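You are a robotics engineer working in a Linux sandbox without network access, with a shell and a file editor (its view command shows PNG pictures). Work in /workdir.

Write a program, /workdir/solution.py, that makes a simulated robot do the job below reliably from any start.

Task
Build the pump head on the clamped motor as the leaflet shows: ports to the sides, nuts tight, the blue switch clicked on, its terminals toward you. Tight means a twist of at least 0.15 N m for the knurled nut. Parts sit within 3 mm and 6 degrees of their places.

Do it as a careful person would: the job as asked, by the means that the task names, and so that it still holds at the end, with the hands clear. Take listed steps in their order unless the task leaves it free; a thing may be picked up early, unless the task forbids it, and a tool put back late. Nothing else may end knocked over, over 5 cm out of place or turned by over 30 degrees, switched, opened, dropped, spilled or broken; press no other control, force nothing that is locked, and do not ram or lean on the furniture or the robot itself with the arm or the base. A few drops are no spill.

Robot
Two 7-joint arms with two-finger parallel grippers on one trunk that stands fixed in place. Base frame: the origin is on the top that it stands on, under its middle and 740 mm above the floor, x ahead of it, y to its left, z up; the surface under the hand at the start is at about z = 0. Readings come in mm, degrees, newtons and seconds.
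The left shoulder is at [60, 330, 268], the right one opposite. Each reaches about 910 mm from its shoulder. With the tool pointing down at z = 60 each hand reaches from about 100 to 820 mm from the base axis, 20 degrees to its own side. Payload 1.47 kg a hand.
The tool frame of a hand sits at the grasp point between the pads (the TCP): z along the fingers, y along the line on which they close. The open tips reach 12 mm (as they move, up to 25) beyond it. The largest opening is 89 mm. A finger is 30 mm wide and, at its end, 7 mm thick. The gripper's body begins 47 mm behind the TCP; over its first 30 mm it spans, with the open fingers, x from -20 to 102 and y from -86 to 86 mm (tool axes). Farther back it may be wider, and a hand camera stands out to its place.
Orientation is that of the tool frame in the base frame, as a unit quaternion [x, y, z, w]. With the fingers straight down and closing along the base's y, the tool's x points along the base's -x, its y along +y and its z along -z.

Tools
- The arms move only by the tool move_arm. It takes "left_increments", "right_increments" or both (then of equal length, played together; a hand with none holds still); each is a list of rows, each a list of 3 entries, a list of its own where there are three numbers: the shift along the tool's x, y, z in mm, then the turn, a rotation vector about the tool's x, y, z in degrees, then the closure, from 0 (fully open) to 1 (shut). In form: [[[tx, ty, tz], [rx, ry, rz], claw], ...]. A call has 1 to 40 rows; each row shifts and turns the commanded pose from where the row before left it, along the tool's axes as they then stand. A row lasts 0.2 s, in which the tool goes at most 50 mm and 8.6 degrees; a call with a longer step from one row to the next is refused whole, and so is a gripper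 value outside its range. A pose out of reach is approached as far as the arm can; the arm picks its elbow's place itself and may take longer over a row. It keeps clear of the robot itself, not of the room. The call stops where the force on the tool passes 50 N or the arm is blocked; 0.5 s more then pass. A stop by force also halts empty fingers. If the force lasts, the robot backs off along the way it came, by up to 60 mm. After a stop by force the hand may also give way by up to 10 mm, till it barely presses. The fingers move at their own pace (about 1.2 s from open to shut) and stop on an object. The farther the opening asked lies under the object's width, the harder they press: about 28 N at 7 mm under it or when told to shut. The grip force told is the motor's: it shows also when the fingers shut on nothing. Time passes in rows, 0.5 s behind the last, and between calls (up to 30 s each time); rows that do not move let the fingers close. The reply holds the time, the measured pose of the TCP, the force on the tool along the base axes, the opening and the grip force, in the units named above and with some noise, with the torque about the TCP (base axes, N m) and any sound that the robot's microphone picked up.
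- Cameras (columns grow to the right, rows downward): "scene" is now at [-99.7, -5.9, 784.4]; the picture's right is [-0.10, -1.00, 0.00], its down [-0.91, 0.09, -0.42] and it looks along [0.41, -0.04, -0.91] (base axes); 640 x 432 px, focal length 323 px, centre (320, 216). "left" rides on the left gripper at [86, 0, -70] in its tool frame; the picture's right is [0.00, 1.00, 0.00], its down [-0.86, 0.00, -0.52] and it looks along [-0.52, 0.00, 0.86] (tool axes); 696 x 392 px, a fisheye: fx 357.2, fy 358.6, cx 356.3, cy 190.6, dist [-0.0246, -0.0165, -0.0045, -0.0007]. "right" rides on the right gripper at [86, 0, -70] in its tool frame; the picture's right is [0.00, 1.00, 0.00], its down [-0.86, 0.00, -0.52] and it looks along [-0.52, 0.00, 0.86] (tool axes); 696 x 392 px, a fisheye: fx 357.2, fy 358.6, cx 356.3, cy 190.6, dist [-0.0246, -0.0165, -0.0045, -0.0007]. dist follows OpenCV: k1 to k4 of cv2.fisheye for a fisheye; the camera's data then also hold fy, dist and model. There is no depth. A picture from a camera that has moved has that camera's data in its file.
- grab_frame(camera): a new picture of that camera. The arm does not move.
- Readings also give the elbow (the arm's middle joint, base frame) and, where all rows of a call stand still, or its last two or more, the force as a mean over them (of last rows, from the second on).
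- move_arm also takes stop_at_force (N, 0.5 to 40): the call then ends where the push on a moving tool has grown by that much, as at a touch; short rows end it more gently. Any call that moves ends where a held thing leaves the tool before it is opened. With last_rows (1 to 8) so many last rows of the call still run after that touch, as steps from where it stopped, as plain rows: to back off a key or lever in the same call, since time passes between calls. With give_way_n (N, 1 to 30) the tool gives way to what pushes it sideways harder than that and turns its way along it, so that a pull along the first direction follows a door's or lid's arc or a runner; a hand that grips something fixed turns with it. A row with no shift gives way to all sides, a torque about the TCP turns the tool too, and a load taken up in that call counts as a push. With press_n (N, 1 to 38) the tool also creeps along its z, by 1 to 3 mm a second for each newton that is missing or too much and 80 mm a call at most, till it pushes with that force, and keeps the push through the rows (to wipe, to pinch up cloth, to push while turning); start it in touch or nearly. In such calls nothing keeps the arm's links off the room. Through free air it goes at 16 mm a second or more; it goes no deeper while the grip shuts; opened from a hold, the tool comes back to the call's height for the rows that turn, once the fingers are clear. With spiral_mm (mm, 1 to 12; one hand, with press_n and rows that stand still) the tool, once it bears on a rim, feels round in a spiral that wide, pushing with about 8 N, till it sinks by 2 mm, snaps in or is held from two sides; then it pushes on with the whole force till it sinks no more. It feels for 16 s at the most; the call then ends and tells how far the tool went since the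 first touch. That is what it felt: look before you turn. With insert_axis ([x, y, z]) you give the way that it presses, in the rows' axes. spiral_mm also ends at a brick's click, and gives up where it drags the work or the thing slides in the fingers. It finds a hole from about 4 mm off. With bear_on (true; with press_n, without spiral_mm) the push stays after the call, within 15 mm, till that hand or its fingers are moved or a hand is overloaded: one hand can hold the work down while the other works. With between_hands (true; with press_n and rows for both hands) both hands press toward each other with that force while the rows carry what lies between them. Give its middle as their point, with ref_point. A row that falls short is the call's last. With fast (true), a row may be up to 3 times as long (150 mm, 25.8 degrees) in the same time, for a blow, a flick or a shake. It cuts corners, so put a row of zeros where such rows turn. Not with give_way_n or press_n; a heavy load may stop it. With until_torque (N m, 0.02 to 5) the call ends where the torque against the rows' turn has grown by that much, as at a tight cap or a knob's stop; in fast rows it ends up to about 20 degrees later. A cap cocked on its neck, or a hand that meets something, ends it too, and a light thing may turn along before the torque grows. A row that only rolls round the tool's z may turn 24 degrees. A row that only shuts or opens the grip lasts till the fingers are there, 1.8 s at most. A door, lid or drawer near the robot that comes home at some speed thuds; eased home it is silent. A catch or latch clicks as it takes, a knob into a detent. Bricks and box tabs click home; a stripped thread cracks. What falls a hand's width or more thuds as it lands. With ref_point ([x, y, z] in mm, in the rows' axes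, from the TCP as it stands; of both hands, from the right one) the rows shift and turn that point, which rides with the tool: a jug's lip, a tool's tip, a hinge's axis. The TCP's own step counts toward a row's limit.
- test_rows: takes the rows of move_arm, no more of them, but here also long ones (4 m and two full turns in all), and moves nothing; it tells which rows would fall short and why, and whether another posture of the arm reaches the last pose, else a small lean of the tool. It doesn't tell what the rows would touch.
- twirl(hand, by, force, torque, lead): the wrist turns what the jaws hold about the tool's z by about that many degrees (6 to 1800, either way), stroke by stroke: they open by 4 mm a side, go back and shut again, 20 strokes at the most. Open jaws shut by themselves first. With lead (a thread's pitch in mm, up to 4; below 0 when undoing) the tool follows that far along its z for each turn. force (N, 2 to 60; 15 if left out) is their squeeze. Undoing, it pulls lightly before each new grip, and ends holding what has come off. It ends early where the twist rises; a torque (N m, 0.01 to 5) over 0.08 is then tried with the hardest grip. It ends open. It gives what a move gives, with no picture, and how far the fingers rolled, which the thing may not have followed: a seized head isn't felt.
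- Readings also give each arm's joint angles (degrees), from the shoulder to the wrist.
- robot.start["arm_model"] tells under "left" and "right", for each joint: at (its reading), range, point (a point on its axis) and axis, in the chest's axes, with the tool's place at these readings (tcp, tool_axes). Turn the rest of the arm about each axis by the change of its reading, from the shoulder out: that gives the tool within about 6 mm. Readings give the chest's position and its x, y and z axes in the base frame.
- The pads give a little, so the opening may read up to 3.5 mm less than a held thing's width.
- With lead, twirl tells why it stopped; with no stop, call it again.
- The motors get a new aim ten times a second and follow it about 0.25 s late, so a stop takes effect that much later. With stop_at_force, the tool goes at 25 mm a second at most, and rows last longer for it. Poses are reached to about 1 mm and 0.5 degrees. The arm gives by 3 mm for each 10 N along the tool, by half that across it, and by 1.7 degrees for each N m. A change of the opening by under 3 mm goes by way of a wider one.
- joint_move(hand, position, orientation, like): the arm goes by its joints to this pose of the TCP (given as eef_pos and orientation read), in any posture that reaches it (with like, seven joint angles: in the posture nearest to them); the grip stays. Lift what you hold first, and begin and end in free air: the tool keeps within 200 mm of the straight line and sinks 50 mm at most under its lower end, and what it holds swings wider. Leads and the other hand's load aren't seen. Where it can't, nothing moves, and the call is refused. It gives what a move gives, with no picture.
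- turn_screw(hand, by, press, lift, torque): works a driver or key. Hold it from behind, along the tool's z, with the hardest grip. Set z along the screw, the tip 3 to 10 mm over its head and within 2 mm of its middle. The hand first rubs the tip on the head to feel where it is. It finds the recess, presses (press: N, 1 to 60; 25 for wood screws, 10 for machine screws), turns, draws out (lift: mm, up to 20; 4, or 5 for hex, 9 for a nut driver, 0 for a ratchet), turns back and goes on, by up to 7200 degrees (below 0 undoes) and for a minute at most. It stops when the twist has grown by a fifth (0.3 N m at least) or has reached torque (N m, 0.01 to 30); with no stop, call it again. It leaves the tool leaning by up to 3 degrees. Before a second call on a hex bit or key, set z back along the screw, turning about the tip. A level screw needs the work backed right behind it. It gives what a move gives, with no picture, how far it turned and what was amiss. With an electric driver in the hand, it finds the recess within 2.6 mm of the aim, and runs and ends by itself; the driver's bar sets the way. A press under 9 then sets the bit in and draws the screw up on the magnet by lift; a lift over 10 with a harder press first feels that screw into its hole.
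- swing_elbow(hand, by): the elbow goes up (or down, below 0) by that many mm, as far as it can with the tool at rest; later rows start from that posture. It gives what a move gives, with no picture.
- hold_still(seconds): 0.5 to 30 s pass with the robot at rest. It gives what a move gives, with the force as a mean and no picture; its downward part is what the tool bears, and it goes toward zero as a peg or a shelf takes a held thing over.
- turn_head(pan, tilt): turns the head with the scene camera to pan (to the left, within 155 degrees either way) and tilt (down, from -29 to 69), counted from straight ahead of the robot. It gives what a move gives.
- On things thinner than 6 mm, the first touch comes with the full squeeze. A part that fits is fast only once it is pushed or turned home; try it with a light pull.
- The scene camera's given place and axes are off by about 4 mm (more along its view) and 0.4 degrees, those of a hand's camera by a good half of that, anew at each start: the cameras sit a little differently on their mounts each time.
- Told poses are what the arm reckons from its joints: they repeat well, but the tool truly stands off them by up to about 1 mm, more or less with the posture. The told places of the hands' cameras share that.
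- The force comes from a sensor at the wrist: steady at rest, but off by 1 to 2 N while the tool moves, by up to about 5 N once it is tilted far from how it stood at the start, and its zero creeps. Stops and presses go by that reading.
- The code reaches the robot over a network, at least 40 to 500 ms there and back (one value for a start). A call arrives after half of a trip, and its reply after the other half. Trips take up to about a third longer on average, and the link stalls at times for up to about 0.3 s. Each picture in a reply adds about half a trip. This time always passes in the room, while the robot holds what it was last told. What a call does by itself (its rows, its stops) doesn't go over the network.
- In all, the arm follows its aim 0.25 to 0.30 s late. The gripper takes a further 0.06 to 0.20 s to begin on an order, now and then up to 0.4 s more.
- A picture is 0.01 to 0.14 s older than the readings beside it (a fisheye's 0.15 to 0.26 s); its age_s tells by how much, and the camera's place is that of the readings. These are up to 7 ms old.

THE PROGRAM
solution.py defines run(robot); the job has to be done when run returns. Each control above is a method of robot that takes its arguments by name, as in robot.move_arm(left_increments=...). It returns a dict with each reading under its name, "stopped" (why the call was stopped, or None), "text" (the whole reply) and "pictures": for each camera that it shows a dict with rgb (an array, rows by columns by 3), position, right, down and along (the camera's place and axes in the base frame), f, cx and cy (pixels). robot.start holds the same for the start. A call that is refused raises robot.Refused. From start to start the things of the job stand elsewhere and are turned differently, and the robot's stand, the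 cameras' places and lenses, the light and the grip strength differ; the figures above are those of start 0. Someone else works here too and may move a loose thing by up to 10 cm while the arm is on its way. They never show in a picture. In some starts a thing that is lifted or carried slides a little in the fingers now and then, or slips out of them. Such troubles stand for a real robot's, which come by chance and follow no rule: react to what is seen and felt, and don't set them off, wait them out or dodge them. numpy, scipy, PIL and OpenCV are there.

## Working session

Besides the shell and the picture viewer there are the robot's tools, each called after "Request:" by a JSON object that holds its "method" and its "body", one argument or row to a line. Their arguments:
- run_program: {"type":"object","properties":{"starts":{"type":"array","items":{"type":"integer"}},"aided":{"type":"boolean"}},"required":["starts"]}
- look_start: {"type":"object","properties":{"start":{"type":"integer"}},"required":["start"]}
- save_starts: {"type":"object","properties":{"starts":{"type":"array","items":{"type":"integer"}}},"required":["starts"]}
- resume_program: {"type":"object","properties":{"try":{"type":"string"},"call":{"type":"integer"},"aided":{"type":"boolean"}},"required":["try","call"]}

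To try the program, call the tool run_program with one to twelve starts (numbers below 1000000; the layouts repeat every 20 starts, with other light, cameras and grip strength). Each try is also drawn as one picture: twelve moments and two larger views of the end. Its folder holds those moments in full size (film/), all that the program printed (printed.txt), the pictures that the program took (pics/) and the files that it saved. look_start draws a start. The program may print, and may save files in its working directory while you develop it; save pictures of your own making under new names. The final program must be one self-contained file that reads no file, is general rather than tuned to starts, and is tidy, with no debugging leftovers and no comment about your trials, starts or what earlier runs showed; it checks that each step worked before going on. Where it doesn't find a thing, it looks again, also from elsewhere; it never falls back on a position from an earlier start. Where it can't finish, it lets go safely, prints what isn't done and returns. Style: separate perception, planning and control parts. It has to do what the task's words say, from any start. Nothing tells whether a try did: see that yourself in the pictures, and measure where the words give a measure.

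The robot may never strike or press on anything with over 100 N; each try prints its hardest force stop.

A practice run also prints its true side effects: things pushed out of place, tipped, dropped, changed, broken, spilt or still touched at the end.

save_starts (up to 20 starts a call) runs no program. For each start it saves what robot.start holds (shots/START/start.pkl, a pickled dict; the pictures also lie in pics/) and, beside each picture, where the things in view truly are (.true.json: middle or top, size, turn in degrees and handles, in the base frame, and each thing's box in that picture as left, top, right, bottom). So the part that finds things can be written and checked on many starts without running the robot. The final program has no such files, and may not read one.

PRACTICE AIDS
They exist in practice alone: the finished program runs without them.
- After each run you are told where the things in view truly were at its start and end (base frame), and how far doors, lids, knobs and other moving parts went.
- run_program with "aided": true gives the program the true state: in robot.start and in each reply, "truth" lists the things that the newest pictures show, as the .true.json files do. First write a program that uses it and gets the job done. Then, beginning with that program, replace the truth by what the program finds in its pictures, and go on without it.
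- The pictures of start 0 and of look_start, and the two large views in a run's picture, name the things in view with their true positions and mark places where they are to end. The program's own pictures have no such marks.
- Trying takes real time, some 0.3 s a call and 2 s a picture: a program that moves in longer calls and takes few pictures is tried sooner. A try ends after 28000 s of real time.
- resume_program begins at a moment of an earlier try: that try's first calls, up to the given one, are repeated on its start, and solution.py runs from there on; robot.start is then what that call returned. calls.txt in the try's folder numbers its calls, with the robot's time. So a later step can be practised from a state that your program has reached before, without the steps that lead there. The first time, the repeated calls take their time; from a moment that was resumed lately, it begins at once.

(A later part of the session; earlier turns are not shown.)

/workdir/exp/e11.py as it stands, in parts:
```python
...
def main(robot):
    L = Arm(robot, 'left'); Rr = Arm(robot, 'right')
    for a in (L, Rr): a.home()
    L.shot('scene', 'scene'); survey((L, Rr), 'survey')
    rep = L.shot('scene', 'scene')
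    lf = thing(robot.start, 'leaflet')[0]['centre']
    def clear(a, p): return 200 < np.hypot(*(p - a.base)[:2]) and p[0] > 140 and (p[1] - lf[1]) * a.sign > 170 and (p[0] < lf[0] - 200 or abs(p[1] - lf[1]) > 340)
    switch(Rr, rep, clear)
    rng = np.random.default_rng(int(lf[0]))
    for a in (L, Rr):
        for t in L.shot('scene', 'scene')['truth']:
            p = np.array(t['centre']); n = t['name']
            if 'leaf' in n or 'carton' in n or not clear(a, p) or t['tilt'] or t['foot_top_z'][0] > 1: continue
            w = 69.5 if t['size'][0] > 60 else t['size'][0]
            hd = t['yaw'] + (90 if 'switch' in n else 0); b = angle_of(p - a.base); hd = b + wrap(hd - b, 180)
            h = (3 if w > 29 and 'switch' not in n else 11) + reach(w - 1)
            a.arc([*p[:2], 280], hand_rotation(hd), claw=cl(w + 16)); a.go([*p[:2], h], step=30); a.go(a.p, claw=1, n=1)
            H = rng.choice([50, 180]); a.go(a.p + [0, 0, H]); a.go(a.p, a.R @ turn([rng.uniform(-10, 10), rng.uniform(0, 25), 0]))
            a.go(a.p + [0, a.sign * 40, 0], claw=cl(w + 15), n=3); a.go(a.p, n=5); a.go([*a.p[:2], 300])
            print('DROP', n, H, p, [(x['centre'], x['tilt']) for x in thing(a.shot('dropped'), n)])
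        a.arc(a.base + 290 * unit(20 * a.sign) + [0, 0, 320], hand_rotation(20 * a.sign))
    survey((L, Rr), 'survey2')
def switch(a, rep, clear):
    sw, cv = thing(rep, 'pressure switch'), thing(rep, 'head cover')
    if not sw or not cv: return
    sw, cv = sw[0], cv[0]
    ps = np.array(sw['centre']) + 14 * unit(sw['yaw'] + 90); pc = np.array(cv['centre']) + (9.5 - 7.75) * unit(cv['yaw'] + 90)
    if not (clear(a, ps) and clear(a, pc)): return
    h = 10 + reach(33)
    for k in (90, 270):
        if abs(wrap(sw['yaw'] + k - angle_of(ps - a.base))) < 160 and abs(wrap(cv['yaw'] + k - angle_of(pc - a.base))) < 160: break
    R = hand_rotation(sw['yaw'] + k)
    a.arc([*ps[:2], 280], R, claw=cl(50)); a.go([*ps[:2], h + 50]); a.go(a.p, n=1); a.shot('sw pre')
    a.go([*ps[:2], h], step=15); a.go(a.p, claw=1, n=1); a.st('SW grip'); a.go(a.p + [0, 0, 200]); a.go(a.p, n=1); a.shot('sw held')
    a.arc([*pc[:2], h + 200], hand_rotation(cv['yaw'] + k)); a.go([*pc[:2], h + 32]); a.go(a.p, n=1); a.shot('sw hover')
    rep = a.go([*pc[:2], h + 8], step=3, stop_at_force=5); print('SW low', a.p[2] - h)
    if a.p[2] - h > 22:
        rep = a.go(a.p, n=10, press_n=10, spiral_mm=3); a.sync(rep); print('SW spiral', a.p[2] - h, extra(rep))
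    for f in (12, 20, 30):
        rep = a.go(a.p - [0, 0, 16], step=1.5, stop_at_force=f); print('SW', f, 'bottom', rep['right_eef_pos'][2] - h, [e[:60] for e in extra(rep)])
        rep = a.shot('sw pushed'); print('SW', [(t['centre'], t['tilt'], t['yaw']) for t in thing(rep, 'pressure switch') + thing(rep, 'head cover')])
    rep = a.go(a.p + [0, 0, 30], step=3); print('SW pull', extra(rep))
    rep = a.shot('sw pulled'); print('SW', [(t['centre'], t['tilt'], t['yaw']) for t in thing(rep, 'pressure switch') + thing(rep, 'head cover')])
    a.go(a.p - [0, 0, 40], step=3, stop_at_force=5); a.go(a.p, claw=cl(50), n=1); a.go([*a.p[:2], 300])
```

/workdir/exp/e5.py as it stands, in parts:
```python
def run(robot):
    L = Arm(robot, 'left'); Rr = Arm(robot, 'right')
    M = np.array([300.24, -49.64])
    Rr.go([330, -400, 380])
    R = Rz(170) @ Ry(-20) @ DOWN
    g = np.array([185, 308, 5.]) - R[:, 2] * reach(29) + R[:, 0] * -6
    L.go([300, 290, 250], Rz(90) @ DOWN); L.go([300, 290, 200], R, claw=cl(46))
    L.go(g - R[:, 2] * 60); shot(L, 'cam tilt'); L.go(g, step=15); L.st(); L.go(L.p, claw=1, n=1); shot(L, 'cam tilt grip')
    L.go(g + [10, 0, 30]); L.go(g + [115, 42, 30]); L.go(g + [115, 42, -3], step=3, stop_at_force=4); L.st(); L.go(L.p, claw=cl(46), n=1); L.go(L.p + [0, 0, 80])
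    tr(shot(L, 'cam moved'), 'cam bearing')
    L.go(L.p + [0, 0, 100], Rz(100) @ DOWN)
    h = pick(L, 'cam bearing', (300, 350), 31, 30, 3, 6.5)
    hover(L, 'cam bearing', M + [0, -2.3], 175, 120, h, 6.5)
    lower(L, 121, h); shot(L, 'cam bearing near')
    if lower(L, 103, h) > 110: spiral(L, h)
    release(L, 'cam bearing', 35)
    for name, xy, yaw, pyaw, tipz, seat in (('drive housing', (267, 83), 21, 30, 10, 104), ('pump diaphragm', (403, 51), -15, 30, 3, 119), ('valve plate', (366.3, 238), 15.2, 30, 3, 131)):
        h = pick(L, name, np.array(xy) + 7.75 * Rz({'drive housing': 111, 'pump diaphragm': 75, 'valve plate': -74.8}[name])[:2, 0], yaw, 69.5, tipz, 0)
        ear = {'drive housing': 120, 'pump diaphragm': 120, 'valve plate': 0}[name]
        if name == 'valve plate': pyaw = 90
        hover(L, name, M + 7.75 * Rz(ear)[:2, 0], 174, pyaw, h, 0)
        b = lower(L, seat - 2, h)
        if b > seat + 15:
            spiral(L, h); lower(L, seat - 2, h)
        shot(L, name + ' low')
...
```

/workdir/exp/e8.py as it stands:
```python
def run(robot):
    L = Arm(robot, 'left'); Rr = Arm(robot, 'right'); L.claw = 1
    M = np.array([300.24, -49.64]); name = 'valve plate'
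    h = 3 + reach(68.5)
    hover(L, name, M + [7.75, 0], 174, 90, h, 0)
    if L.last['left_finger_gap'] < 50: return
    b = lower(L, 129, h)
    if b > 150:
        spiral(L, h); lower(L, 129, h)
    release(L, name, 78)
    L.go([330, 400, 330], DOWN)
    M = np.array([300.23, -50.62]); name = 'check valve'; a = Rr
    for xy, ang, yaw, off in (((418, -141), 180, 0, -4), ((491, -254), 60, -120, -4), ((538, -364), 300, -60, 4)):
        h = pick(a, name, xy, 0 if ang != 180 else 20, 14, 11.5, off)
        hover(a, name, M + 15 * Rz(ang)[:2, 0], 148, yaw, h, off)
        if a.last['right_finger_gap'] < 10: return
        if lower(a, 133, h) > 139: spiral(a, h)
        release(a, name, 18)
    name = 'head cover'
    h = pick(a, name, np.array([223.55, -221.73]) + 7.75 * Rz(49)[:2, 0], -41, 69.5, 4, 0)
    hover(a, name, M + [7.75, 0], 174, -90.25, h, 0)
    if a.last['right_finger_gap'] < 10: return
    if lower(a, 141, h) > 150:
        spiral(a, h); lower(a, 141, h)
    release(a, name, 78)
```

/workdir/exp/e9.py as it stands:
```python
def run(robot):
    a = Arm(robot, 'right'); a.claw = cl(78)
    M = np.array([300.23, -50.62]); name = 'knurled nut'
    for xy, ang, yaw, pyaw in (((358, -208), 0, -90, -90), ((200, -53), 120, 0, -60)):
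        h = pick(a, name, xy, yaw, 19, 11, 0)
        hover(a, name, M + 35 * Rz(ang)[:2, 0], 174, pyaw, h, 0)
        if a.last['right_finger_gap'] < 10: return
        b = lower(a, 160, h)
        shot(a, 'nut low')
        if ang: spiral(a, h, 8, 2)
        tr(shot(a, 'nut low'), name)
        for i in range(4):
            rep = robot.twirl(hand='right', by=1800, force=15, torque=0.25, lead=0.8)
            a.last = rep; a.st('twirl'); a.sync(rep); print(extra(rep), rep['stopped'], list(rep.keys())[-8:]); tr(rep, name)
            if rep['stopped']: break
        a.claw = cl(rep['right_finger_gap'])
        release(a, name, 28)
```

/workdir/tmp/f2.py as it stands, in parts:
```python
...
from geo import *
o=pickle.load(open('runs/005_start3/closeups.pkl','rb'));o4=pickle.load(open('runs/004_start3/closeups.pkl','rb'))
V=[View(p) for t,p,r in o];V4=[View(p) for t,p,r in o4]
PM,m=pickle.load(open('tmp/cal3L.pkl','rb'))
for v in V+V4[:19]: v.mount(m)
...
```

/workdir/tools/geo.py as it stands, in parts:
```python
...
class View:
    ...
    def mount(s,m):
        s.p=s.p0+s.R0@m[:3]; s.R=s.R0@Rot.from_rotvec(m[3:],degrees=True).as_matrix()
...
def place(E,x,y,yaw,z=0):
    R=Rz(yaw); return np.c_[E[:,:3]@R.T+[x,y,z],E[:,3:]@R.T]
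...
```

View /workdir/tmp/a.png

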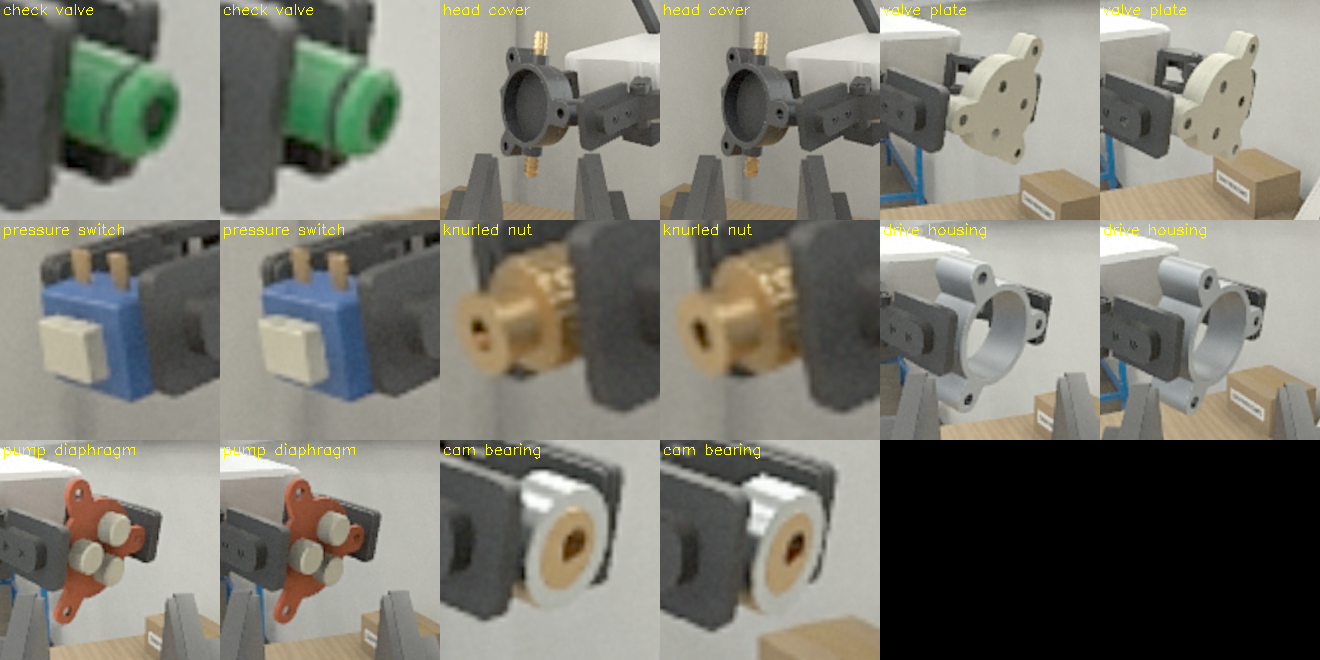

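```bash
cd /workdir
python3 - <<'E'
import pickle,numpy as np
from scipy.spatial.transform import Rotation as Rot
np.set_printoptions(suppress=True,precision=0)
s=pickle.load(open('shots/18/start.pkl','rb'))
def fk(side,q):
    m=s['arm_model'][side]; R=np.eye(3); t=np.zeros(3); P=[]
    for a,p,ax,x in zip(m['at'],m['point'],m['axis'],q):
        P.append(R@p+t); S=Rot.from_rotvec(np.array(ax)*(x-a),degrees=True).as_matrix(); t=t+R@(p-S@p); R=R@S
    P.append(R@m['tcp']+t); return np.array(P)+[0,0,268]
for t,p,r in pickle.load(open('runs/016_start118/closeups.pkl','rb'))[1:5]:
    k=r['side']; print(t,k,r[k+'_joint angles'],r[k+'_eef_pos']); print(fk(k,r[k+'_joint angles'])[2:].round().tolist())
E
```

```text
check valve right [73.3, -114.2, -132.6, 175.1, -114.3, 1.4, -19.6] [290.6, -97.2, 336.8]
[[-17.0, -586.0, 148.0], [24.0, -583.0, 115.0], [196.0, -285.0, 187.0], [196.0, -285.0, 187.0], [243.0, -230.0, 287.0], [291.0, -98.0, 337.0]]
check valve right [74.3, -115.3, -119.5, 173.9, -150.3, 8.0, 27.9] [281.6, -87.1, 340.3]
[[-12.0, -585.0, 143.0], [35.0, -587.0, 119.0], [218.0, -301.0, 211.0], [218.0, -301.0, 211.0], [219.0, -218.0, 301.0], [281.0, -87.0, 340.0]]
head cover left [73.0, -114.1, -133.0, 175.1, -112.6, 1.4, -21.4] [293.6, 98.5, 335.2]
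[[-18.0, 586.0, 148.0], [23.0, 583.0, 116.0], [195.0, 285.0, 186.0], [195.0, 285.0, 186.0], [245.0, 231.0, 285.0], [294.0, 99.0, 335.0]]
head cover left [73.0, -114.3, -132.0, 174.9, -116.3, 2.3, -17.0] [291.6, 96.7, 335.5]
[[-18.0, 585.0, 147.0], [23.0, 583.0, 115.0], [198.0, 287.0, 187.0], [198.0, 287.0, 187.0], [242.0, 230.0, 287.0], [292.0, 97.0, 335.0]]
```

```bash
cd /workdir && mkdir -p src && cat > src/a_geometry.py <<'E'
"""Builds the pump head on the clamped motor, in the order of the leaflet.

Sections: geometry, shapes, perception, planning, control, the job.
Lengths are in mm and angles in degrees. A pose is a 4 x 4 matrix, in the base frame unless said otherwise.
"""
from dataclasses import dataclass
from functools import cached_property
from itertools import islice, product

import cv2
import numpy as np
from numpy.linalg import inv, norm
from scipy.spatial.transform import Rotation


# ======================================================================================================
# Geometry
# ======================================================================================================

def shift(x=0.0, y=0.0, z=0.0):
    pose = np.eye(4)
    pose[:3, 3] = x, y, z
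    return pose


def turn(x=0.0, y=0.0, z=0.0):
    """The pose turned by this rotation vector."""
    pose = np.eye(4)
    pose[:3, :3] = cv2.Rodrigues(np.radians([x, y, z]))[0]
    return pose


def rotation_vector(pose):
    return Rotation.from_matrix(pose[:3, :3]).as_rotvec(degrees=True)


def origin(pose):
    return pose[:3, 3]


def moved_to(pose, point):
    return shift(*(point - origin(pose))) @ pose


def transform(pose, points):
    return np.asarray(points, float) @ pose[:3, :3].T + origin(pose)


def normalised(vectors):
    return vectors / (norm(vectors, axis=-1, keepdims=True) + 1e-12)


def bearing(vector):
    return np.degrees(np.arctan2(vector[1], vector[0]))


def tilt(pose):
    return np.degrees(np.arccos(np.clip(pose[2, 2], -1, 1)))


def wrap(angle, period=360):
    return (angle + period / 2) % period - period / 2


def span(reach, step):
    """Evenly spaced values from -reach to reach, with zero among them."""
    count = int(np.ceil(reach / step))
    return np.linspace(-reach, reach, 2 * count + 1)


def grid(*axes):
    return np.stack(np.meshgrid(*axes, indexing="ij"), -1).reshape(-1, len(axes)).astype(float)


E
cat > src/b_shapes.py <<'E'
# ======================================================================================================
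# Shapes
# ======================================================================================================

AIR, STEEL, BLACK, PALE, BRASS, RED, MAROON, GREEN, BLUE, CARD = range(10)
THIRDS = (0, 120, 240)
STUD_CIRCLE = 35.0
STUD_TOP = 169.5


@dataclass
class Block:
    """A box, or a cylinder about its z, with its middle at the pose."""
    pose: np.ndarray
    half: tuple
    round: bool
    colour: int

    def placed(self, pose):
        return Block(pose @ self.pose, self.half, self.round, self.colour)

    def edges(self, step):
        """Rows of (point, tangent, normal of one face, normal of the other face).

        On a cylinder's side, which has an edge only where the sight grazes it, the second normal is zero.
        """
        axes, rows = np.eye(3), []

        def along(half):
            count = int(np.ceil(2 * half / step))
            return half * ((2 * np.arange(count) + 1) / count - 1)

        if self.round:
            radius, _, height = self.half
            for angle in np.linspace(0, 360, max(12, int(2 * np.pi * radius / step)), endpoint=False):
                out, tangent, up = turn(z=angle)[:3, :3].T
                rows += [(radius * out + end * height * up, tangent, out, end * up) for end in (1, -1)]
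            for angle in range(0, 360, 8):
                out, _, up = turn(z=angle)[:3, :3].T
                rows += [(radius * out + z * up, up, out, 0 * up) for z in along(height)]
        else:
            for i, s, t in product(range(3), (1, -1), (1, -1)):
                one, other = s * axes[i - 1], t * axes[i - 2]
                rows += [((one + other) * self.half + d * axes[i], axes[i], one, other) for d in along(self.half[i])]
        rows = np.array(rows) @ self.pose[:3, :3].T
        rows[:, 0] += origin(self.pose)
        return rows


def disc(colour, radius, low, high, x=0.0, y=0.0):
    return Block(shift(x, y, (low + high) / 2), (radius, radius, (high - low) / 2), True, colour)


def box(colour, length, width, low, high, x=0.0, y=0.0):
    return Block(shift(x, y, (low + high) / 2), (length / 2, width / 2, (high - low) / 2), False, colour)


def thrice(*blocks):
    return [block.placed(turn(z=angle)) for block in blocks for angle in THIRDS]


def trefoil(colour, low, high):
    """The outline that all layers of the head share: a disc with three pierced ears."""
    return [disc(colour, 27, low, high)] + thrice(
        box(colour, 11, 15, low, high, STUD_CIRCLE - 5.5), disc(colour, 7.5, low, high, STUD_CIRCLE),
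        disc(AIR, 3.05, low, high, STUD_CIRCLE))


class Shape:
    """Blocks laid over each other; where they overlap the later one counts, so a block of AIR is a hole."""

    def __init__(self, blocks, step):
        self.blocks, self.step = blocks, step
        self.to_block = inv(np.array([block.pose for block in blocks]))
        self.half = np.array([block.half for block in blocks])
        self.round = np.array([block.round for block in blocks])
        self.colours = np.array([block.colour for block in blocks])

    def _in_blocks(self, points):
        flat = np.asarray(points) @ self.to_block[:, :3, :3].reshape(-1, 3).T
        return flat.reshape(*flat.shape[:-1], len(self.blocks), 3) + self.to_block[:, :3, 3]

    def _distances(self, points):
        local = self._in_blocks(points)
        beyond = abs(local) - self.half
        radial = np.hypot(local[..., 0], local[..., 1]) - self.half[:, 0]
        beyond[..., 0] = np.where(self.round, radial, beyond[..., 0])
        beyond[..., self.round, 1] = -1e6
        return norm(np.maximum(beyond, 0), axis=-1) + np.minimum(beyond.max(-1), 0)

    def _topmost(self, inside):
        return np.where(inside.any(-1), self.colours[::-1][inside[..., ::-1].argmax(-1)], AIR)

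    def distance(self, points):
        """How far the points are from the shape, with its holes taken as filled."""
        return self._distances(points)[..., self.colours != AIR].min(-1)

    def colour_at(self, points):
        return self._topmost(self._distances(points) < 0)

    def first_hit(self, eye, points):
        """The colour that each sight line from the eye meets first on its way to a point, or AIR."""
        start = self._in_blocks(eye)
        way = self._in_blocks(points) - start + 1e-9
        one, other = (-self.half - start) / way, (self.half - start) / way
        enter, leave = np.minimum(one, other).max(-1), np.maximum(one, other).min(-1)
        square = (way[..., :2] ** 2).sum(-1)
        nearest = -(way[..., :2] * start[:, :2]).sum(-1) / square
        chord = np.sqrt(np.maximum(nearest ** 2 - ((start[:, :2] ** 2).sum(-1) - self.half[:, 0] ** 2) / square, 0))
        enter = np.where(self.round, np.maximum(enter, nearest - chord), enter).clip(0, None)
        leave = np.where(self.round, np.minimum(leave, nearest + chord), leave).clip(None, 1)
        met = enter < leave
        stops = np.sort(np.where(np.hstack([met, met]), np.hstack([enter, leave]), 2), axis=1)
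        stops = stops[:, :2 * met.sum(1).max(initial=1), None] + 1e-5
        colours = self._topmost((enter[:, None] < stops) & (stops < leave[:, None]))
        return colours[np.arange(len(colours)), (colours != AIR).argmax(1)]

    @cached_property
    def edges(self):
        """The blocks' edges that lie on the surface and part two faces or two colours."""
        rows = np.vstack([block.edges(self.step) for block in self.blocks])
        point, _, one, other = rows.transpose(1, 0, 2)
        corners = np.array([one + other, one - other, -one - other, other - one])
        a, b, c, d = around = self.colour_at(point + 0.2 * corners)
        smooth = ((a == b) & (c == d)) | ((a == d) & (b == c))
        side = ~other.any(axis=1)
        keep = np.where(side, (a == AIR) & (c != AIR), (around == AIR).any(0) & ~smooth)
        outward = normalised((corners * (around == AIR)[..., None]).sum(0))
        return point[keep], rows[keep, 1], outward[keep], side[keep]

    @cached_property
    def hull(self):
        """Some points of the surface that reach farthest out, all round."""
        points = self.edges[0]
        return points[np.unique((points @ grid(*[span(3, 1)] * 3).T).argmax(0))]

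    @cached_property
    def middle(self):
        return np.array([0, 0, (self.hull[:, 2].min() + self.hull[:, 2].max()) / 2])

    @cached_property
    def radius(self):
        return norm(self.hull - self.middle, axis=1).max()


@dataclass(eq=False)
class Thing:
    shape: Shape
    pose: np.ndarray

    @property
    def middle(self):
        return transform(self.pose, self.shape.middle)

    @property
    def hull(self):
        return transform(self.pose, self.shape.hull)

    def first_hit(self, eye, points):
        local = inv(self.pose)
        way = normalised(points - eye)
        near = norm(np.cross(way, self.middle - eye), axis=1) < self.shape.radius + 1
        colours = np.full(len(points), AIR)
        if near.any():
            colours[near] = self.shape.first_hit(transform(local, eye), transform(local, points[near]))
        return colours


@dataclass
class Pinch:
    """Two opposite flanks of a part: their direction, their distance, and how far off the axis their middle is."""
    angle: float
    width: float
    off_axis: float = 0.0


class Part(Shape):
    """A part of the pump. Its frame is under its middle, and is turned like the motor's once it is in place.

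    seats: where it belongs, in the motor's frame; period: the turn after which it looks the same (0: round);
    rests: the rotation vectors of the other ways it may lie; flank: the heights between which the pads bear;
    tip: the fingertips' height on it; asides: how far the fingers' middle may stand beside its axis;
    entry: the height over the seat at which it begins to be guided.
    """

    def __init__(self, name, blocks, *, step, seats, period, rests, pinches, flank, tip, entry, asides=(0,)):
        super().__init__(blocks, step)
        self.name, self.seats, self.period, self.pinches = name, seats, period, pinches
        self.rests = [turn(*vector) for vector in [(0, 0, 0), *rests]]
        self.flank, self.tip, self.entry, self.asides = flank, tip, entry, asides


OVER, SIDE = (180, 0, 0), (0, 90, 0)
ON_RIM = (0, -90, 0)
EAR_PINCHES = [Pinch(angle, 69.5, 7.75) for angle in THIRDS]


def layer(name, blocks, seat, *, flank, tip, rests, period=120):
    return Part(name, blocks, step=2.5, seats=[shift(z=seat)], period=period, rests=rests, pinches=EAR_PINCHES,
                flank=flank, tip=tip, entry=STUD_TOP - seat - flank[0])


def round_pinches(width, step=15):
    return [Pinch(angle, width) for angle in range(0, 180, step)]


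CAM = Part(
    "cam bearing",
    [disc(STEEL, 15, 0, 12), disc(BLACK, 13.5, 11.5, 12), disc(STEEL, 11.5, 11.5, 12), disc(BRASS, 10, 0, 12),
     disc(AIR, 4.4, 0, 12, 0, 2.3), box(BRASS, 2, 7, 0, 12, -4.4, 2.3)],
    step=1.5, seats=[shift(0, -2.3, 106)], period=360, rests=[OVER, SIDE], pinches=round_pinches(30, 30),
    flank=(0, 12), tip=3, entry=11.5, asides=(6.5, -6.5))
HOUSING = layer("drive housing", trefoil(STEEL, 0, 24) + [disc(AIR, 23.3, 0, 24)], 104,
                flank=(0, 24), tip=10, rests=[ON_RIM])
DIAPHRAGM = layer("diaphragm", trefoil(RED, 9, 12) + thrice(disc(PALE, 7.5, 0, 9, -13), disc(MAROON, 9.5, 11, 12, -13)),
                  119, flank=(9, 12), tip=4.5, rests=[OVER])
PLATE = layer("valve plate", trefoil(PALE, 0, 12) + thrice(disc(AIR, 7.45, 4, 12, -15), disc(AIR, 3.4, 0, 4, -15)),
              131, flank=(0, 12), tip=3, rests=[OVER, ON_RIM])
VALVE = Part(
    "check valve",
    [disc(GREEN, 7, 0, 18), disc(BLACK, 7, 3.3, 4.7), disc(BLACK, 4, 0, 1), disc(PALE, 5, 17, 18)],
    step=1.5, seats=[turn(z=angle) @ shift(-15, 0, 135) for angle in THIRDS], period=0, rests=[OVER, SIDE],
    pinches=round_pinches(14), flank=(1, 18), tip=10.5, entry=8, asides=(4, -4))
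COVER = layer(
    "head cover",
    [block.placed(shift(z=9) @ turn(x=90)) for block in (disc(BRASS, 4.2, -48, 48), disc(BLACK, 6, -33, 33))]
    + trefoil(BLACK, 0, 18) + [disc(AIR, 23.3, 0, 12), box(BLACK, 24, 30, 18, 24), box(AIR, 14.8, 21, 18, 24)],
    143, flank=(0, 18), tip=4, period=360,
    rests=[OVER] + [rotation_vector(turn(*ON_RIM) @ turn(z=angle)) for angle in THIRDS])
NUT = Part(
    "knurled nut",
    [disc(BRASS, 6, 0, 1.5), disc(BRASS, 5, 1.5, 9), disc(BRASS, 9.6, 9, 21), disc(AIR, 2.6, 0, 21)],
    step=1.5, seats=[turn(z=angle) @ shift(STUD_CIRCLE, 0, 161) for angle in THIRDS], period=0,
    rests=[OVER, SIDE, (0, 67, 0)], pinches=round_pinches(19.5), flank=(9, 21), tip=11, entry=7)
SWITCH = Part(
    "pressure switch",
    [box(PALE, 14, 20, 0, 6), box(BLUE, 25.7, 33.7, 6, 25.2), disc(STEEL, 3.7, 25.2, 28),
     box(BRASS, 9.2, 6.3, 14.7, 15.5, -17.4, 8), box(BRASS, 9.2, 6.3, 14.7, 15.5, -17.4, -8)],
    step=2, seats=[shift(z=161)], period=360, rests=[OVER, SIDE, (90, 0, 0), (-90, 0, 0), (0, -130, 0), (0, -45, 0)],
    pinches=[Pinch(90, 34)], flank=(7, 25), tip=10, entry=6, asides=(9.5, -9.5))
LEAFLET_ORDER = (CAM, HOUSING, DIAPHRAGM, PLATE, VALVE, COVER, NUT, SWITCH)

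MOTOR = Shape(
    [box(STEEL, 100, 130, 0, 8), disc(STEEL, 35, 8, 30), box(STEEL, 30, 20, 8, 30, 0, -44), disc(STEEL, 26, 30, 98)]
    + trefoil(BLACK, 98, 104) + thrice(disc(STEEL, 2.5, 98, STUD_TOP, STUD_CIRCLE))
    + [disc(STEEL, 8, 104, 106), disc(STEEL, 4, 106, 117.5), box(AIR, 2, 8, 106, 117.5, -4)], step=3)
LEAFLET = Shape([box(PALE, 10, 420, 0, 297, 5).placed(turn(y=27))], step=12)
CARTONS = (Shape([box(CARD, 110, 160, 0, 80)], step=8), Shape([box(CARD, 90, 120, 0, 60)], step=8))


E
python3 - <<'E'
import pickle,json,numpy as np,glob
from scipy.spatial.transform import Rotation as Rot
np.set_printoptions(suppress=True,precision=2)
for i in (0,1,2,3,10):
    s=pickle.load(open(f'shots/{i}/start.pkl','rb'))
    for k in('left',):
        p=s['pictures'][k];R=Rot.from_quat(s[k+'_orientation']).as_matrix()
        print(i,R.T@(p['position']-s[k+'_eef_pos']),R.T@p['along'],p['f'],p['cx'],p['cy'],s['pictures']['scene']['f'],s['pictures']['scene']['position'],s['arm_model'][k]['point'][0],s['chest position'])
seen=set()
for f in glob.glob('shots/*/pics/*.true.json'):
    for t in json.load(open(f))['things']:
        if 'carton' in t['name']: seen.add((int(f.split('/')[1]),t['name'][:3],*t['centre'],*t['size'],t['yaw']))
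print(sorted(seen)[:12])
E
```

```text
0 [ 85.8    0.47 -70.1 ] [-0.52 -0.    0.86] 357.2 356.3 190.6 323.0 [-99.7  -5.9 784.4] [60.0, 330.0, 0.0] [0.1, 0.1, 268.0]
1 [ 85.26  -0.3  -70.27] [-0.52 -0.    0.86] 357.2 356.3 190.6 311.2 [-100.6   10.1  784. ] [60.0, 330.0, 0.0] [0.1, 0.1, 268.0]
2 [ 85.4    0.37 -70.2 ] [-0.52 -0.    0.86] 357.2 356.3 190.6 299.6 [-101.7   21.9  785.8] [60.0, 330.0, 0.0] [-0.1, -0.2, 268.0]
3 [ 85.5   0.  -70.1] [-0.52  0.    0.86] 357.2 356.3 190.6 323.2 [-93.2  -7.2 790.4] [60.0, 330.0, 0.0] [0.1, -0.1, 268.0]
10 [ 85.5  -0.4 -70.2] [-0.52 -0.    0.86] 357.2 356.3 190.6 239.5 [-99.8 -25.8 788.7] [60.0, 330.0, 0.0] [0.1, -0.0, 267.9]
[]
```

```bash
cd /workdir && ls -la src && python3 - <<'E'
import pickle,json,numpy as np,glob
from scipy.spatial.transform import Rotation as Rot
np.set_printoptions(suppress=True,precision=3)
seen=set();A=[]
for f in sorted(glob.glob('runs/01[45]_*/closeups.pkl')):
    for tag,p,r in pickle.load(open(f,'rb')):
        if tag=='survey':
            k=r['side'];R=Rot.from_quat(r[k+'_orientation']).as_matrix(); A.append(np.r_[R.T@(p['position']-r[k+'_eef_pos']),R.T@p['along']*1000])
        for t in r['truth']:
            if 'carton' in t['name']: seen.add((f[14:17],t['name'][:3],*map(int,t['centre']),*map(int,t['size']),t['yaw']))
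print(np.median(A,0),np.std(A,0))
print(sorted(seen)[:10])
E
```

```text
total 24
drwxr-xr-x  2 agent agent  4096 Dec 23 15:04 .
drwxr-xr-x 10 agent agent  4096 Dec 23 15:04 ..
-rw-r--r--  1 agent agent  1944 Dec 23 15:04 a_geometry.py
-rw-r--r--  1 agent agent 11676 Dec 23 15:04 b_shapes.py
[  85.721    0.095  -70.117 -517.142   -0.397  855.9  ] [0.472 0.512 0.262 1.045 1.365 0.626]
[('100', 'che', 600, -500, 30, 130, 90, 60, -94.0), ('100', 'dia', 590, 480, 40, 160, 110, 80, -87.0), ('104', 'che', 650, -350, 30, 130, 90, 60, -94.0), ('105', 'che', 700, -550, 30, 130, 90, 60, -94.0), ('108', 'che', 650, -350, 30, 130, 90, 60, -94.0), ('108', 'dia', 640, 630, 40, 160, 110, 80, -87.0), ('109', 'che', 700, -550, 30, 130, 90, 60, -94.0), ('109', 'dia', 690, 430, 40, 160, 110, 80, -87.0), ('117', 'dia', 690, 480, 40, 160, 110, 80, -87.0), ('118', 'che', 700, -450, 30, 130, 90, 60, -94.0)]
```

```bash
cd /workdir && sed -i 's/box(CARD, 90, 120, 0, 60)/box(CARD, 90, 130, 0, 60)/' src/b_shapes.py
cat > src/c_perception.py <<'E'
# ======================================================================================================
# Perception
# ======================================================================================================

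WOOD_HUE = np.array([0.23, -0.39])
FLAT = np.array([5, 5, 0, 0, 0, 10])
FREE = np.array([5, 5, 3, 5, 5, 10])
MOUNT_PLAY = np.array([2.5, 2.5, 2.5, 0.3, 0.3, 0.3])


def sample(image, pixels):
    """The image's values at an array of (column, row); zero outside."""
    where = pixels.reshape(-1, pixels.shape[-2], 2).astype(np.float32)
    return cv2.remap(image, where, None, cv2.INTER_LINEAR).reshape(*pixels.shape[:-1], *image.shape[2:])


class Mount:
    """How a camera truly sits, as against its told pose."""

    def __init__(self):
        self.error = np.eye(4)


class View:
    """One picture with its camera. blinds: things that ride along and hide some of it."""

    def __init__(self, picture, mount, blinds=()):
        self.rgb, self.mount, self.blinds = picture["rgb"], mount, list(blinds)
        self.told = shift(*picture["position"])
        axes = np.column_stack([picture["right"], picture["down"], picture["along"]])
        self.told[:3, :3] = Rotation.from_matrix(axes).as_matrix()
        self.focal = np.array([picture["f"], picture.get("fy", picture["f"])])
        self.centre = np.array([picture["cx"], picture["cy"]])
        self.fisheye = picture.get("dist")

    @property
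    def pose(self):
        return self.told @ self.mount.error

    @property
    def eye(self):
        return origin(self.pose)

    def project(self, points):
        local = (points - self.eye) @ self.pose[:3, :3]
        if self.fisheye is None:
            return local[..., :2] / np.maximum(local[..., 2:], 1) * self.focal + self.centre
        aside = norm(local[..., :2], axis=-1) + 1e-9
        angle = np.minimum(np.arctan2(aside, local[..., 2]), 1.3)
        bent = angle * np.polyval([*self.fisheye[::-1], 1], angle ** 2)
        return local[..., :2] * (bent / aside)[..., None] * self.focal + self.centre

    def frames(self, points):
        pixels = self.project(points)
        inside = ((pixels > 3) & (pixels < np.array(self.rgb.shape[1::-1]) - 4)).all(-1)
        return inside & (norm(pixels - self.centre, axis=-1) < 345)

    def shows(self, points, things):
        """Which of the points are in the picture and not hidden by the things."""
        seen = self.frames(points)
        for thing in [*things, *self.blinds]:
            seen[seen] = thing.first_hit(self.eye, points[seen]) == AIR
        return seen

    @cached_property
    def smooth(self):
        return cv2.GaussianBlur(self.rgb.astype(np.float32), (0, 0), 0.7)

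    @cached_property
    def slopes(self):
        return [cv2.Scharr(self.smooth, cv2.CV_32F, *order, scale=1 / 32) for order in ((1, 0), (0, 1))]

    @cached_property
    def grain(self):
        """The slope that noise and the wood's figure make."""
        return float(np.median(np.sqrt(sum((slope ** 2).sum(-1) for slope in self.slopes)))) + 0.2

    @cached_property
    def edge_field(self):
        """Per pixel the doubled direction of the slope, of length 1 on a clear edge and 0 on plain ground."""
        x, y = self.slopes
        xx, yy, xy = (x * x).sum(-1), (y * y).sum(-1), (x * y).sum(-1)
        return np.dstack([xx - yy, 2 * xy]) / (xx + yy + (3.5 * self.grain) ** 2)[..., None]

    @cached_property
    def tones(self):
        """Per pixel the logarithms of red over green, blue over green and brightness, with the table as the gauge."""
        red, green, blue = np.log(self.smooth + 6).transpose(2, 0, 1)
        tones = np.dstack([red - green, blue - green, np.log(self.smooth.max(-1) + 6)])
        warmth = red - blue
        low, high = np.percentile(warmth, [65, 92])
        wood = np.median(tones[(warmth >= low) & (warmth <= high)], axis=0)
        return (tones - wood + [*WOOD_HUE, 0]).astype(np.float32)


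def outline(view, thing, others=()):
    """The thing's edge points that the view shows, with the edges' normals in the picture."""
    points, tangents, outward, side = thing.shape.edges
    facing = (normalised(transform(inv(thing.pose), view.eye) - points) * outward).sum(1)
    keep = np.where(side, abs(facing) < 0.07 * norm(np.cross(
        normalised(transform(inv(thing.pose), view.eye) - points), tangents), axis=1), facing > -0.7)
    keep[keep] = view.shows(transform(thing.pose, points[keep] + 0.3 * outward[keep]), [thing, *others])
    points, ahead = (transform(thing.pose, points[keep] + d * tangents[keep]) for d in (0, 0.1))
    along = normalised(view.project(ahead) - view.project(points))
    return points, along[:, ::-1] * [1, -1]


def nearest_edges(view, pixels, normals, reach):
    """For each pixel the offset along its normal to the nearest clear edge, and how clear that is (0 to 1)."""
    steps = span(reach + 0.5, 0.5)
    lines = pixels[:, None] + steps[:, None] * normals[:, None]
    x, y = (sample(slope, lines) for slope in view.slopes)
    nx, ny = normals.T[..., None, None]
    across, along = norm(x * nx + y * ny, axis=-1), norm(x * ny - y * nx, axis=-1)
    before, here, after = across[:, :-2], across[:, 1:-1], across[:, 2:]
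    clear = here ** 2 / (here ** 2 + (2.5 * view.grain) ** 2)
    clear *= (here > before) & (here >= after) & (here > 1.5 * along[:, 1:-1])
    best = np.arange(len(pixels)), (clear * np.exp(-(steps[1:-1] / reach) ** 2)).argmax(1)
    offsets = steps[1:-1][best[1]]
    for _ in range(2):
        beside = pixels[:, None] + (offsets[:, None] + [-1, 0, 1])[..., None] * normals[:, None]
        x, y = (sample(slope, beside) for slope in view.slopes)
        a, b, c = norm(x * nx + y * ny, axis=-1).T
        offsets = offsets + np.clip((c - a) / np.maximum(2 * (2 * b - a - c), 1e-6), -0.4, 0.4)
    return offsets, clear[best]


def edge_equations(view, thing, others, reach):
    """Weighted linear equations in a small move of the thing and in one of the camera on its mount."""
    points, normals = outline(view, thing, others)
    if not len(points):
        return np.zeros((0, 12)), np.zeros(0)
    pixels = view.project(points)
    offsets, clear = nearest_edges(view, pixels, normals, reach)
    gain = np.column_stack([((view.project(points + 0.01 * axis) - pixels) * normals).sum(1) / 0.01
                            for axis in np.eye(3)])
    axes = view.pose[:3, :3]
    rows = np.hstack([gain, np.radians(np.cross(points - thing.middle, gain)),
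                      -gain @ axes, -np.radians(np.cross(points - view.eye, gain)) @ axes])
    weights = clear / np.sqrt(1 + (3 * offsets / reach) ** 2)
    return rows * weights[:, None], offsets * weights


def refine(views, thing, others=(), play=FLAT, reaches=(3, 2, 2, 1.5), calibrate=False):
    """The thing moved onto the edges in the views. play: how far it may be off along and about each axis.

    With calibrate, the mount that the views share is corrected as well.
    """
    play = np.r_[play, MOUNT_PLAY * calibrate]
    total = np.zeros(12)
    for reach in reaches:
        rows, offsets = map(np.concatenate, zip(*(edge_equations(view, thing, others, reach) for view in views)))
        rows = rows * play
        step = np.linalg.solve(rows.T @ rows + np.eye(12), rows.T @ offsets - total)
        total += step
        step = step * play
        middle = thing.middle
        thing = Thing(thing.shape, shift(*(middle + step[:3])) @ turn(*step[3:6]) @ shift(*-middle) @ thing.pose)
        views[0].mount.error = views[0].mount.error @ shift(*step[6:9]) @ turn(*step[9:])
    return thing


def edge_support(views, thing, others=()):
    """The share of the thing's edges in sight that the pictures bear out."""
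    found, count = 0.0, 6
    for view in views:
        points, normals = outline(view, thing, others)
        if len(points):
            offsets, clear = nearest_edges(view, view.project(points), normals, 2)
            found += (clear * np.exp(-(offsets / 1.3) ** 2)).sum()
            count += len(points)
    return found / count


def sweep(views, thing, others, reach, step, turns):
    """Slides and turns the thing about on its level; gives it where most of its edges meet edges in the views."""
    slides = grid(span(reach, step), span(reach, step), [0])
    best, middle = (-np.inf, thing), thing.middle
    for angle in turns:
        pose = shift(*middle) @ turn(z=angle) @ shift(*-middle) @ thing.pose
        score, count = np.zeros(len(slides)), 6
        for view in views:
            points, normals = outline(view, Thing(thing.shape, pose), others)
            if len(points):
                x, y = normals.T
                field = sample(view.edge_field, view.project(points + slides[:, None]))
                score += field[..., 0] @ (x * x - y * y) + field[..., 1] @ (2 * x * y)
                count += len(points)
        if score.max() / count > best[0]:
            best = score.max() / count, Thing(thing.shape, shift(*slides[score.argmax()]) @ pose)
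    return best[1]


E
cat > tools/dev.py <<'E'
import glob, pickle, time, sys, os
_src = ''.join(open(f).read() for f in sorted(glob.glob('/workdir/src/[a-z]_*.py')))
open('/workdir/tmp/_all.py', 'w').write(_src)
exec(compile(_src, '/workdir/tmp/_all.py', 'exec'))
np.set_printoptions(suppress=True, precision=2, linewidth=170)
NAMES = {'cam bearing': CAM, 'drive housing': HOUSING, 'pump diaphragm': DIAPHRAGM, 'valve plate': PLATE, 'check valve': VALVE, 'head cover': COVER, 'knurled nut': NUT, 'pressure switch': SWITCH}
OFF = {HOUSING: 7.75, DIAPHRAGM: 7.75, PLATE: 7.75, COVER: 7.75, SWITCH: -4.5}
def true_thing(t):
    p = NAMES[t['name']]
    return Thing(p, shift(t['centre'][0], t['centre'][1], t['foot_top_z'][0]) @ turn(z=t['yaw'] + 90) @ shift(-OFF.get(p, 0)))
def overlay(v, things, S=300, pad=12, others=(), text='', gamma=1.0, dots=True):
    things = things if isinstance(things, list) else [things]
    uv = v.project(things[0].hull); lo = uv.min(0) - pad; hi = uv.max(0) + pad; c = (lo + hi) / 2; k = S / (hi - lo).max()
    A = np.array([[k, 0, S / 2 - k * c[0]], [0, k, S / 2 - k * c[1]]]); im = cv2.warpAffine(np.ascontiguousarray(v.rgb[..., ::-1]), A, (S, S), flags=cv2.INTER_CUBIC)
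    im = (255 * (im / 255.) ** gamma).astype(np.uint8)
    for t in things if dots else []:
        for p in v.project(outline(v, t, others)[0]) @ A[:, :2].T + A[:, 2]: cv2.circle(im, (int(p[0] * 16), int(p[1] * 16)), 12, (255, 255, 0), -1, cv2.LINE_AA, 4)
    cv2.putText(im, text, (2, 13), 0, .45, (0, 255, 255))
    return im
def sheet(ims, cols, fn='/workdir/tmp/a.png'):
    ims = list(ims)
    while len(ims) % cols: ims.append(0 * ims[0])
    cv2.imwrite(fn, np.vstack([np.hstack(ims[i:i + cols]) for i in range(0, len(ims), cols)]))
def pose_str(T): return f'{np.round(origin(T), 2)} yaw {bearing(T[:3, 0]):.1f} tilt {tilt(T):.1f}'
def load(run): return pickle.load(open(glob.glob(f'/workdir/runs/{run}/closeups.pkl')[0], 'rb'))
E
cat > tools/t_motor.py <<'E'
import sys; sys.path.insert(0,'/workdir/tools')
from dev import *
o=load('005_start3'); print([t for t,p,r in o])
m=Mount(); V=[View(p,m) for t,p,r in o]
t0=time.time(); print(len(MOTOR.edges[0]), time.time()-t0)
T=refine(V[:12],Thing(MOTOR,shift(300,-50)),play=[5,5,1,0,0,3],reaches=(8,6,4,3,2,2,1.5,1.5),calibrate=True)
print(pose_str(T.pose),origin(m.error),rotation_vector(m.error),time.time()-t0, edge_support(V[:12],T))
print(pickle.load(open('tmp/cal3L.pkl','rb')))
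sheet([overlay(V[i],T,S=440) for i in (0,3,5,8,11,24)],3)
pickle.dump((T.pose,m.error),open('tmp/cal3Ln.pkl','wb'))
E
python3 tools/t_motor.py
```

```text
['motor', 'motor', 'motor', 'motor', 'motor', 'motor', 'motor', 'motor', 'motor', 'motor', 'motor', 'motor', 'valve plate', 'valve plate', 'valve plate', 'valve plate', 'cam bearing', 'cam bearing', 'cam bearing', 'cam bearing', 'pump diaphragm', 'pump diaphragm', 'drive housing', 'drive housing', 'side', 'claw', 'claw', 'claw', 'claw']
6024 0.15138506889343262
[300.24 -49.64  -0.67] yaw -0.1 tilt 0.0 [-0.09  0.45 -1.03] [ 0.22 -0.26  0.18] 1.1771879196166992 0.5467520387683418
({'x': np.float64(300.2407044961427), 'y': np.float64(-49.63657114456925), 'yaw': np.float64(-0.11766237958633284), 'zf': np.float64(103.50215070827223), 'rb': np.float64(27.07453264990017), 'R': np.float64(35.16939868328472), 're': np.float64(7.48518036370037), 'rc': np.float64(8.165615466718815), 'zc': np.float64(105.75781081349515), 'w': np.float64(49.743081074101624), 'h': np.float64(64.77612776883568), 'zp': np.float64(7.745591727610761)}, array([-0.01,  0.03, -1.02,  0.09, -0.28,  0.22]))
```

View /workdir/tmp/a.png

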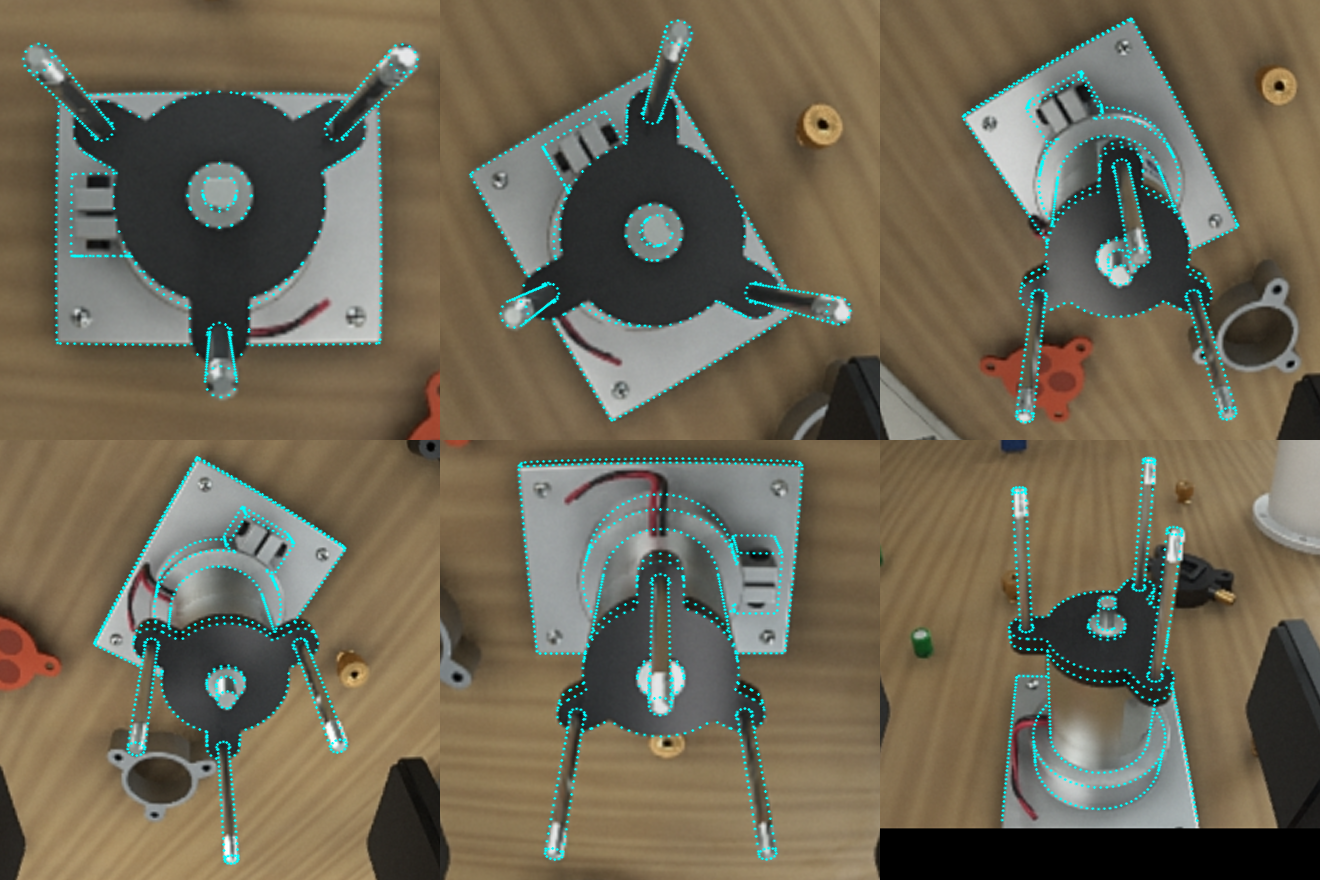

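```bash
cd /workdir && cat > tools/t_dims.py <<'E'
import sys; sys.path.insert(0,'/workdir/tools')
from dev import *
TM,eL=pickle.load(open('tmp/cal3Ln.pkl','rb')); mL=Mount(); mL.error=eL
P,x=pickle.load(open('tmp/cal3R.pkl','rb')); mR=Mount(); mR.error=shift(*x[:3])@turn(*x[3:])
def score(sets,sh):
    s=n=0
    for V,T in sets:
        for v in V:
            p,nn=outline(v,Thing(sh,T)); o,c=nearest_edges(v,v.project(p),nn,2); s+=(c*np.exp(-(o/.7)**2)).sum(); n+=len(p)
    return s/n
def fit(name,make,P,sets,step,keys=None,rng=(2,.6),play=[5,5,.5,0,0,10]):
    for r in rng:
        sets=[(V,refine(V,Thing(Shape(make(**P),step),T),play=play).pose) for V,T in sets]
        for k in keys or P:
            c=P[k]+np.linspace(-r,r,7); s=[score(sets,Shape(make(**{**P,k:x}),step)) for x in c]; P[k]=round(float(c[np.argmax(s)]),2)
    print(name,P,round(max(s),2),pose_str(sets[0][1]),flush=True)
    return [overlay(sets[0][0][i],Thing(Shape(make(**P),step),sets[0][1]),S=220,pad=4) for i in (0,-1)]
V5=[View(p,mL) for t,p,r in load('005_start3')]; V4=[View(p,mR) for t,p,r in load('004_start3')]
ims=[]
ims+=fit('motor',lambda rc,zc,rb,zf,zs:[box(STEEL, 99.5, 129.5, 0, 8), disc(STEEL, rc, 8, zc), disc(STEEL, rb, zc, zf)]+trefoil(BLACK, zf, 104)+thrice(disc(STEEL, 2.5, zf, zs, STUD_CIRCLE))+[disc(STEEL, 8, 104, 106)],dict(rc=37,zc=28,rb=26,zf=98,zs=169.5),[([V5[i] for i in (5,8,11,24)],TM)],4)
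ims+=fit('cam',lambda r1,r2,r3,r4,rh,e,fl:[disc(STEEL, r1, 0, 12), disc(BLACK, r2, 11.5, 12), disc(STEEL, r3, 11.5, 12), disc(BRASS, r4, 0, 12),disc(AIR, rh, 0, 12, 0, e), box(BRASS, 2, 7, 0, 12, -fl-1, e)],dict(r1=15,r2=13.5,r3=11.5,r4=10,rh=4.4,e=2.3,fl=3.4),[(V5[16:20],shift(185,308)@turn(z=-89))],1,rng=(.6,.3))
ims+=fit('nut',lambda r,zk,zt,rh,rf:[disc(BRASS, rf, 0, 1.5), disc(BRASS, 5, 1.5, zk), disc(BRASS, r, zk, zt), disc(AIR, rh, 0, zt)],dict(r=9.6,zk=9,zt=21,rh=2.6,rf=6),[(V4[23:27],shift(358,-208))],1,rng=(1.2,.3))
ims+=fit('valve',lambda r,z1,z2,rw,zt:[disc(GREEN, r, 0, zt), disc(BLACK, r, z1, z2), disc(PALE, rw, 17, zt)],dict(r=7,z1=3.3,z2=4.9,rw=5,zt=18),[(V4[27:31],shift(491,-254))],1,rng=(.6,.3))
ims+=fit('cover',lambda zp,rp,lp,rb,lb,zi:[b.placed(shift(z=zp) @ turn(x=90)) for b in (disc(BRASS, rp, -lp, lp), disc(BLACK, rb, -lb, lb))]+ trefoil(BLACK, 0, 18) + [box(BLACK, 24, 30, 18, 24), box(AIR, 14.8, 21, zi, 24)],dict(zp=9,rp=4.2,lp=48,rb=6,lb=33,zi=18),[(V4[19:23],shift(223.55,-221.73)@turn(z=49))],2)
o=load('016_start118'); 
V=[View(p,Mount()) for t,p,r in load('014_start103') if t=='survey']
ims+=fit('leaflet',lambda a,L,W:[box(PALE, 10, W, 0, L, 5).placed(turn(y=a))],dict(a=28,L=297,W=420),[([V[3],V[7]],shift(595,51)@turn(z=3)@shift(-96))],12,rng=(4,2,1),play=[30,30,1,0,0,10])
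sheet(ims,6)
E
time python3 tools/t_dims.py
```

```text
motor {'rc': 36.8, 'zc': 28.47, 'rb': 27.33, 'zf': 95.4, 'zs': 169.03} 0.43 [300.14 -49.77  -0.56] yaw -0.1 tilt 0.0
cam {'r1': 15.2, 'r2': 13.3, 'r3': 11.3, 'r4': 9.7, 'rh': 4.2, 'e': 2.3, 'fl': 2.8} 0.79 [185.72 307.46  -0.52] yaw -90.8 tilt 0.0
nut {'r': 9.5, 'zk': 9.5, 'zt': 21.2, 'rh': 2.7, 'rf': 5.0} 0.67 [ 358.64 -209.16   -0.54] yaw 1.0 tilt 0.0
valve {'r': 6.9, 'z1': 2.8, 'z2': 4.9, 'rw': 4.7, 'zt': 18.4} 0.58 [ 491.16 -255.31   -0.87] yaw -6.4 tilt 0.0
cover {'zp': 10.13, 'rp': 3.53, 'lp': 48.0, 'rb': 6.2, 'lb': 33.2, 'zi': 18.47} 0.46 [ 223.58 -221.73    0.16] yaw 49.0 tilt 0.0
leaflet {'a': 29.0, 'L': 301.33, 'W': 423.34} 0.86 [500.95  47.97   0.17] yaw 2.8 tilt 0.0
real	0m27.626s
user	0m48.896s
sys	0m1.814s
```

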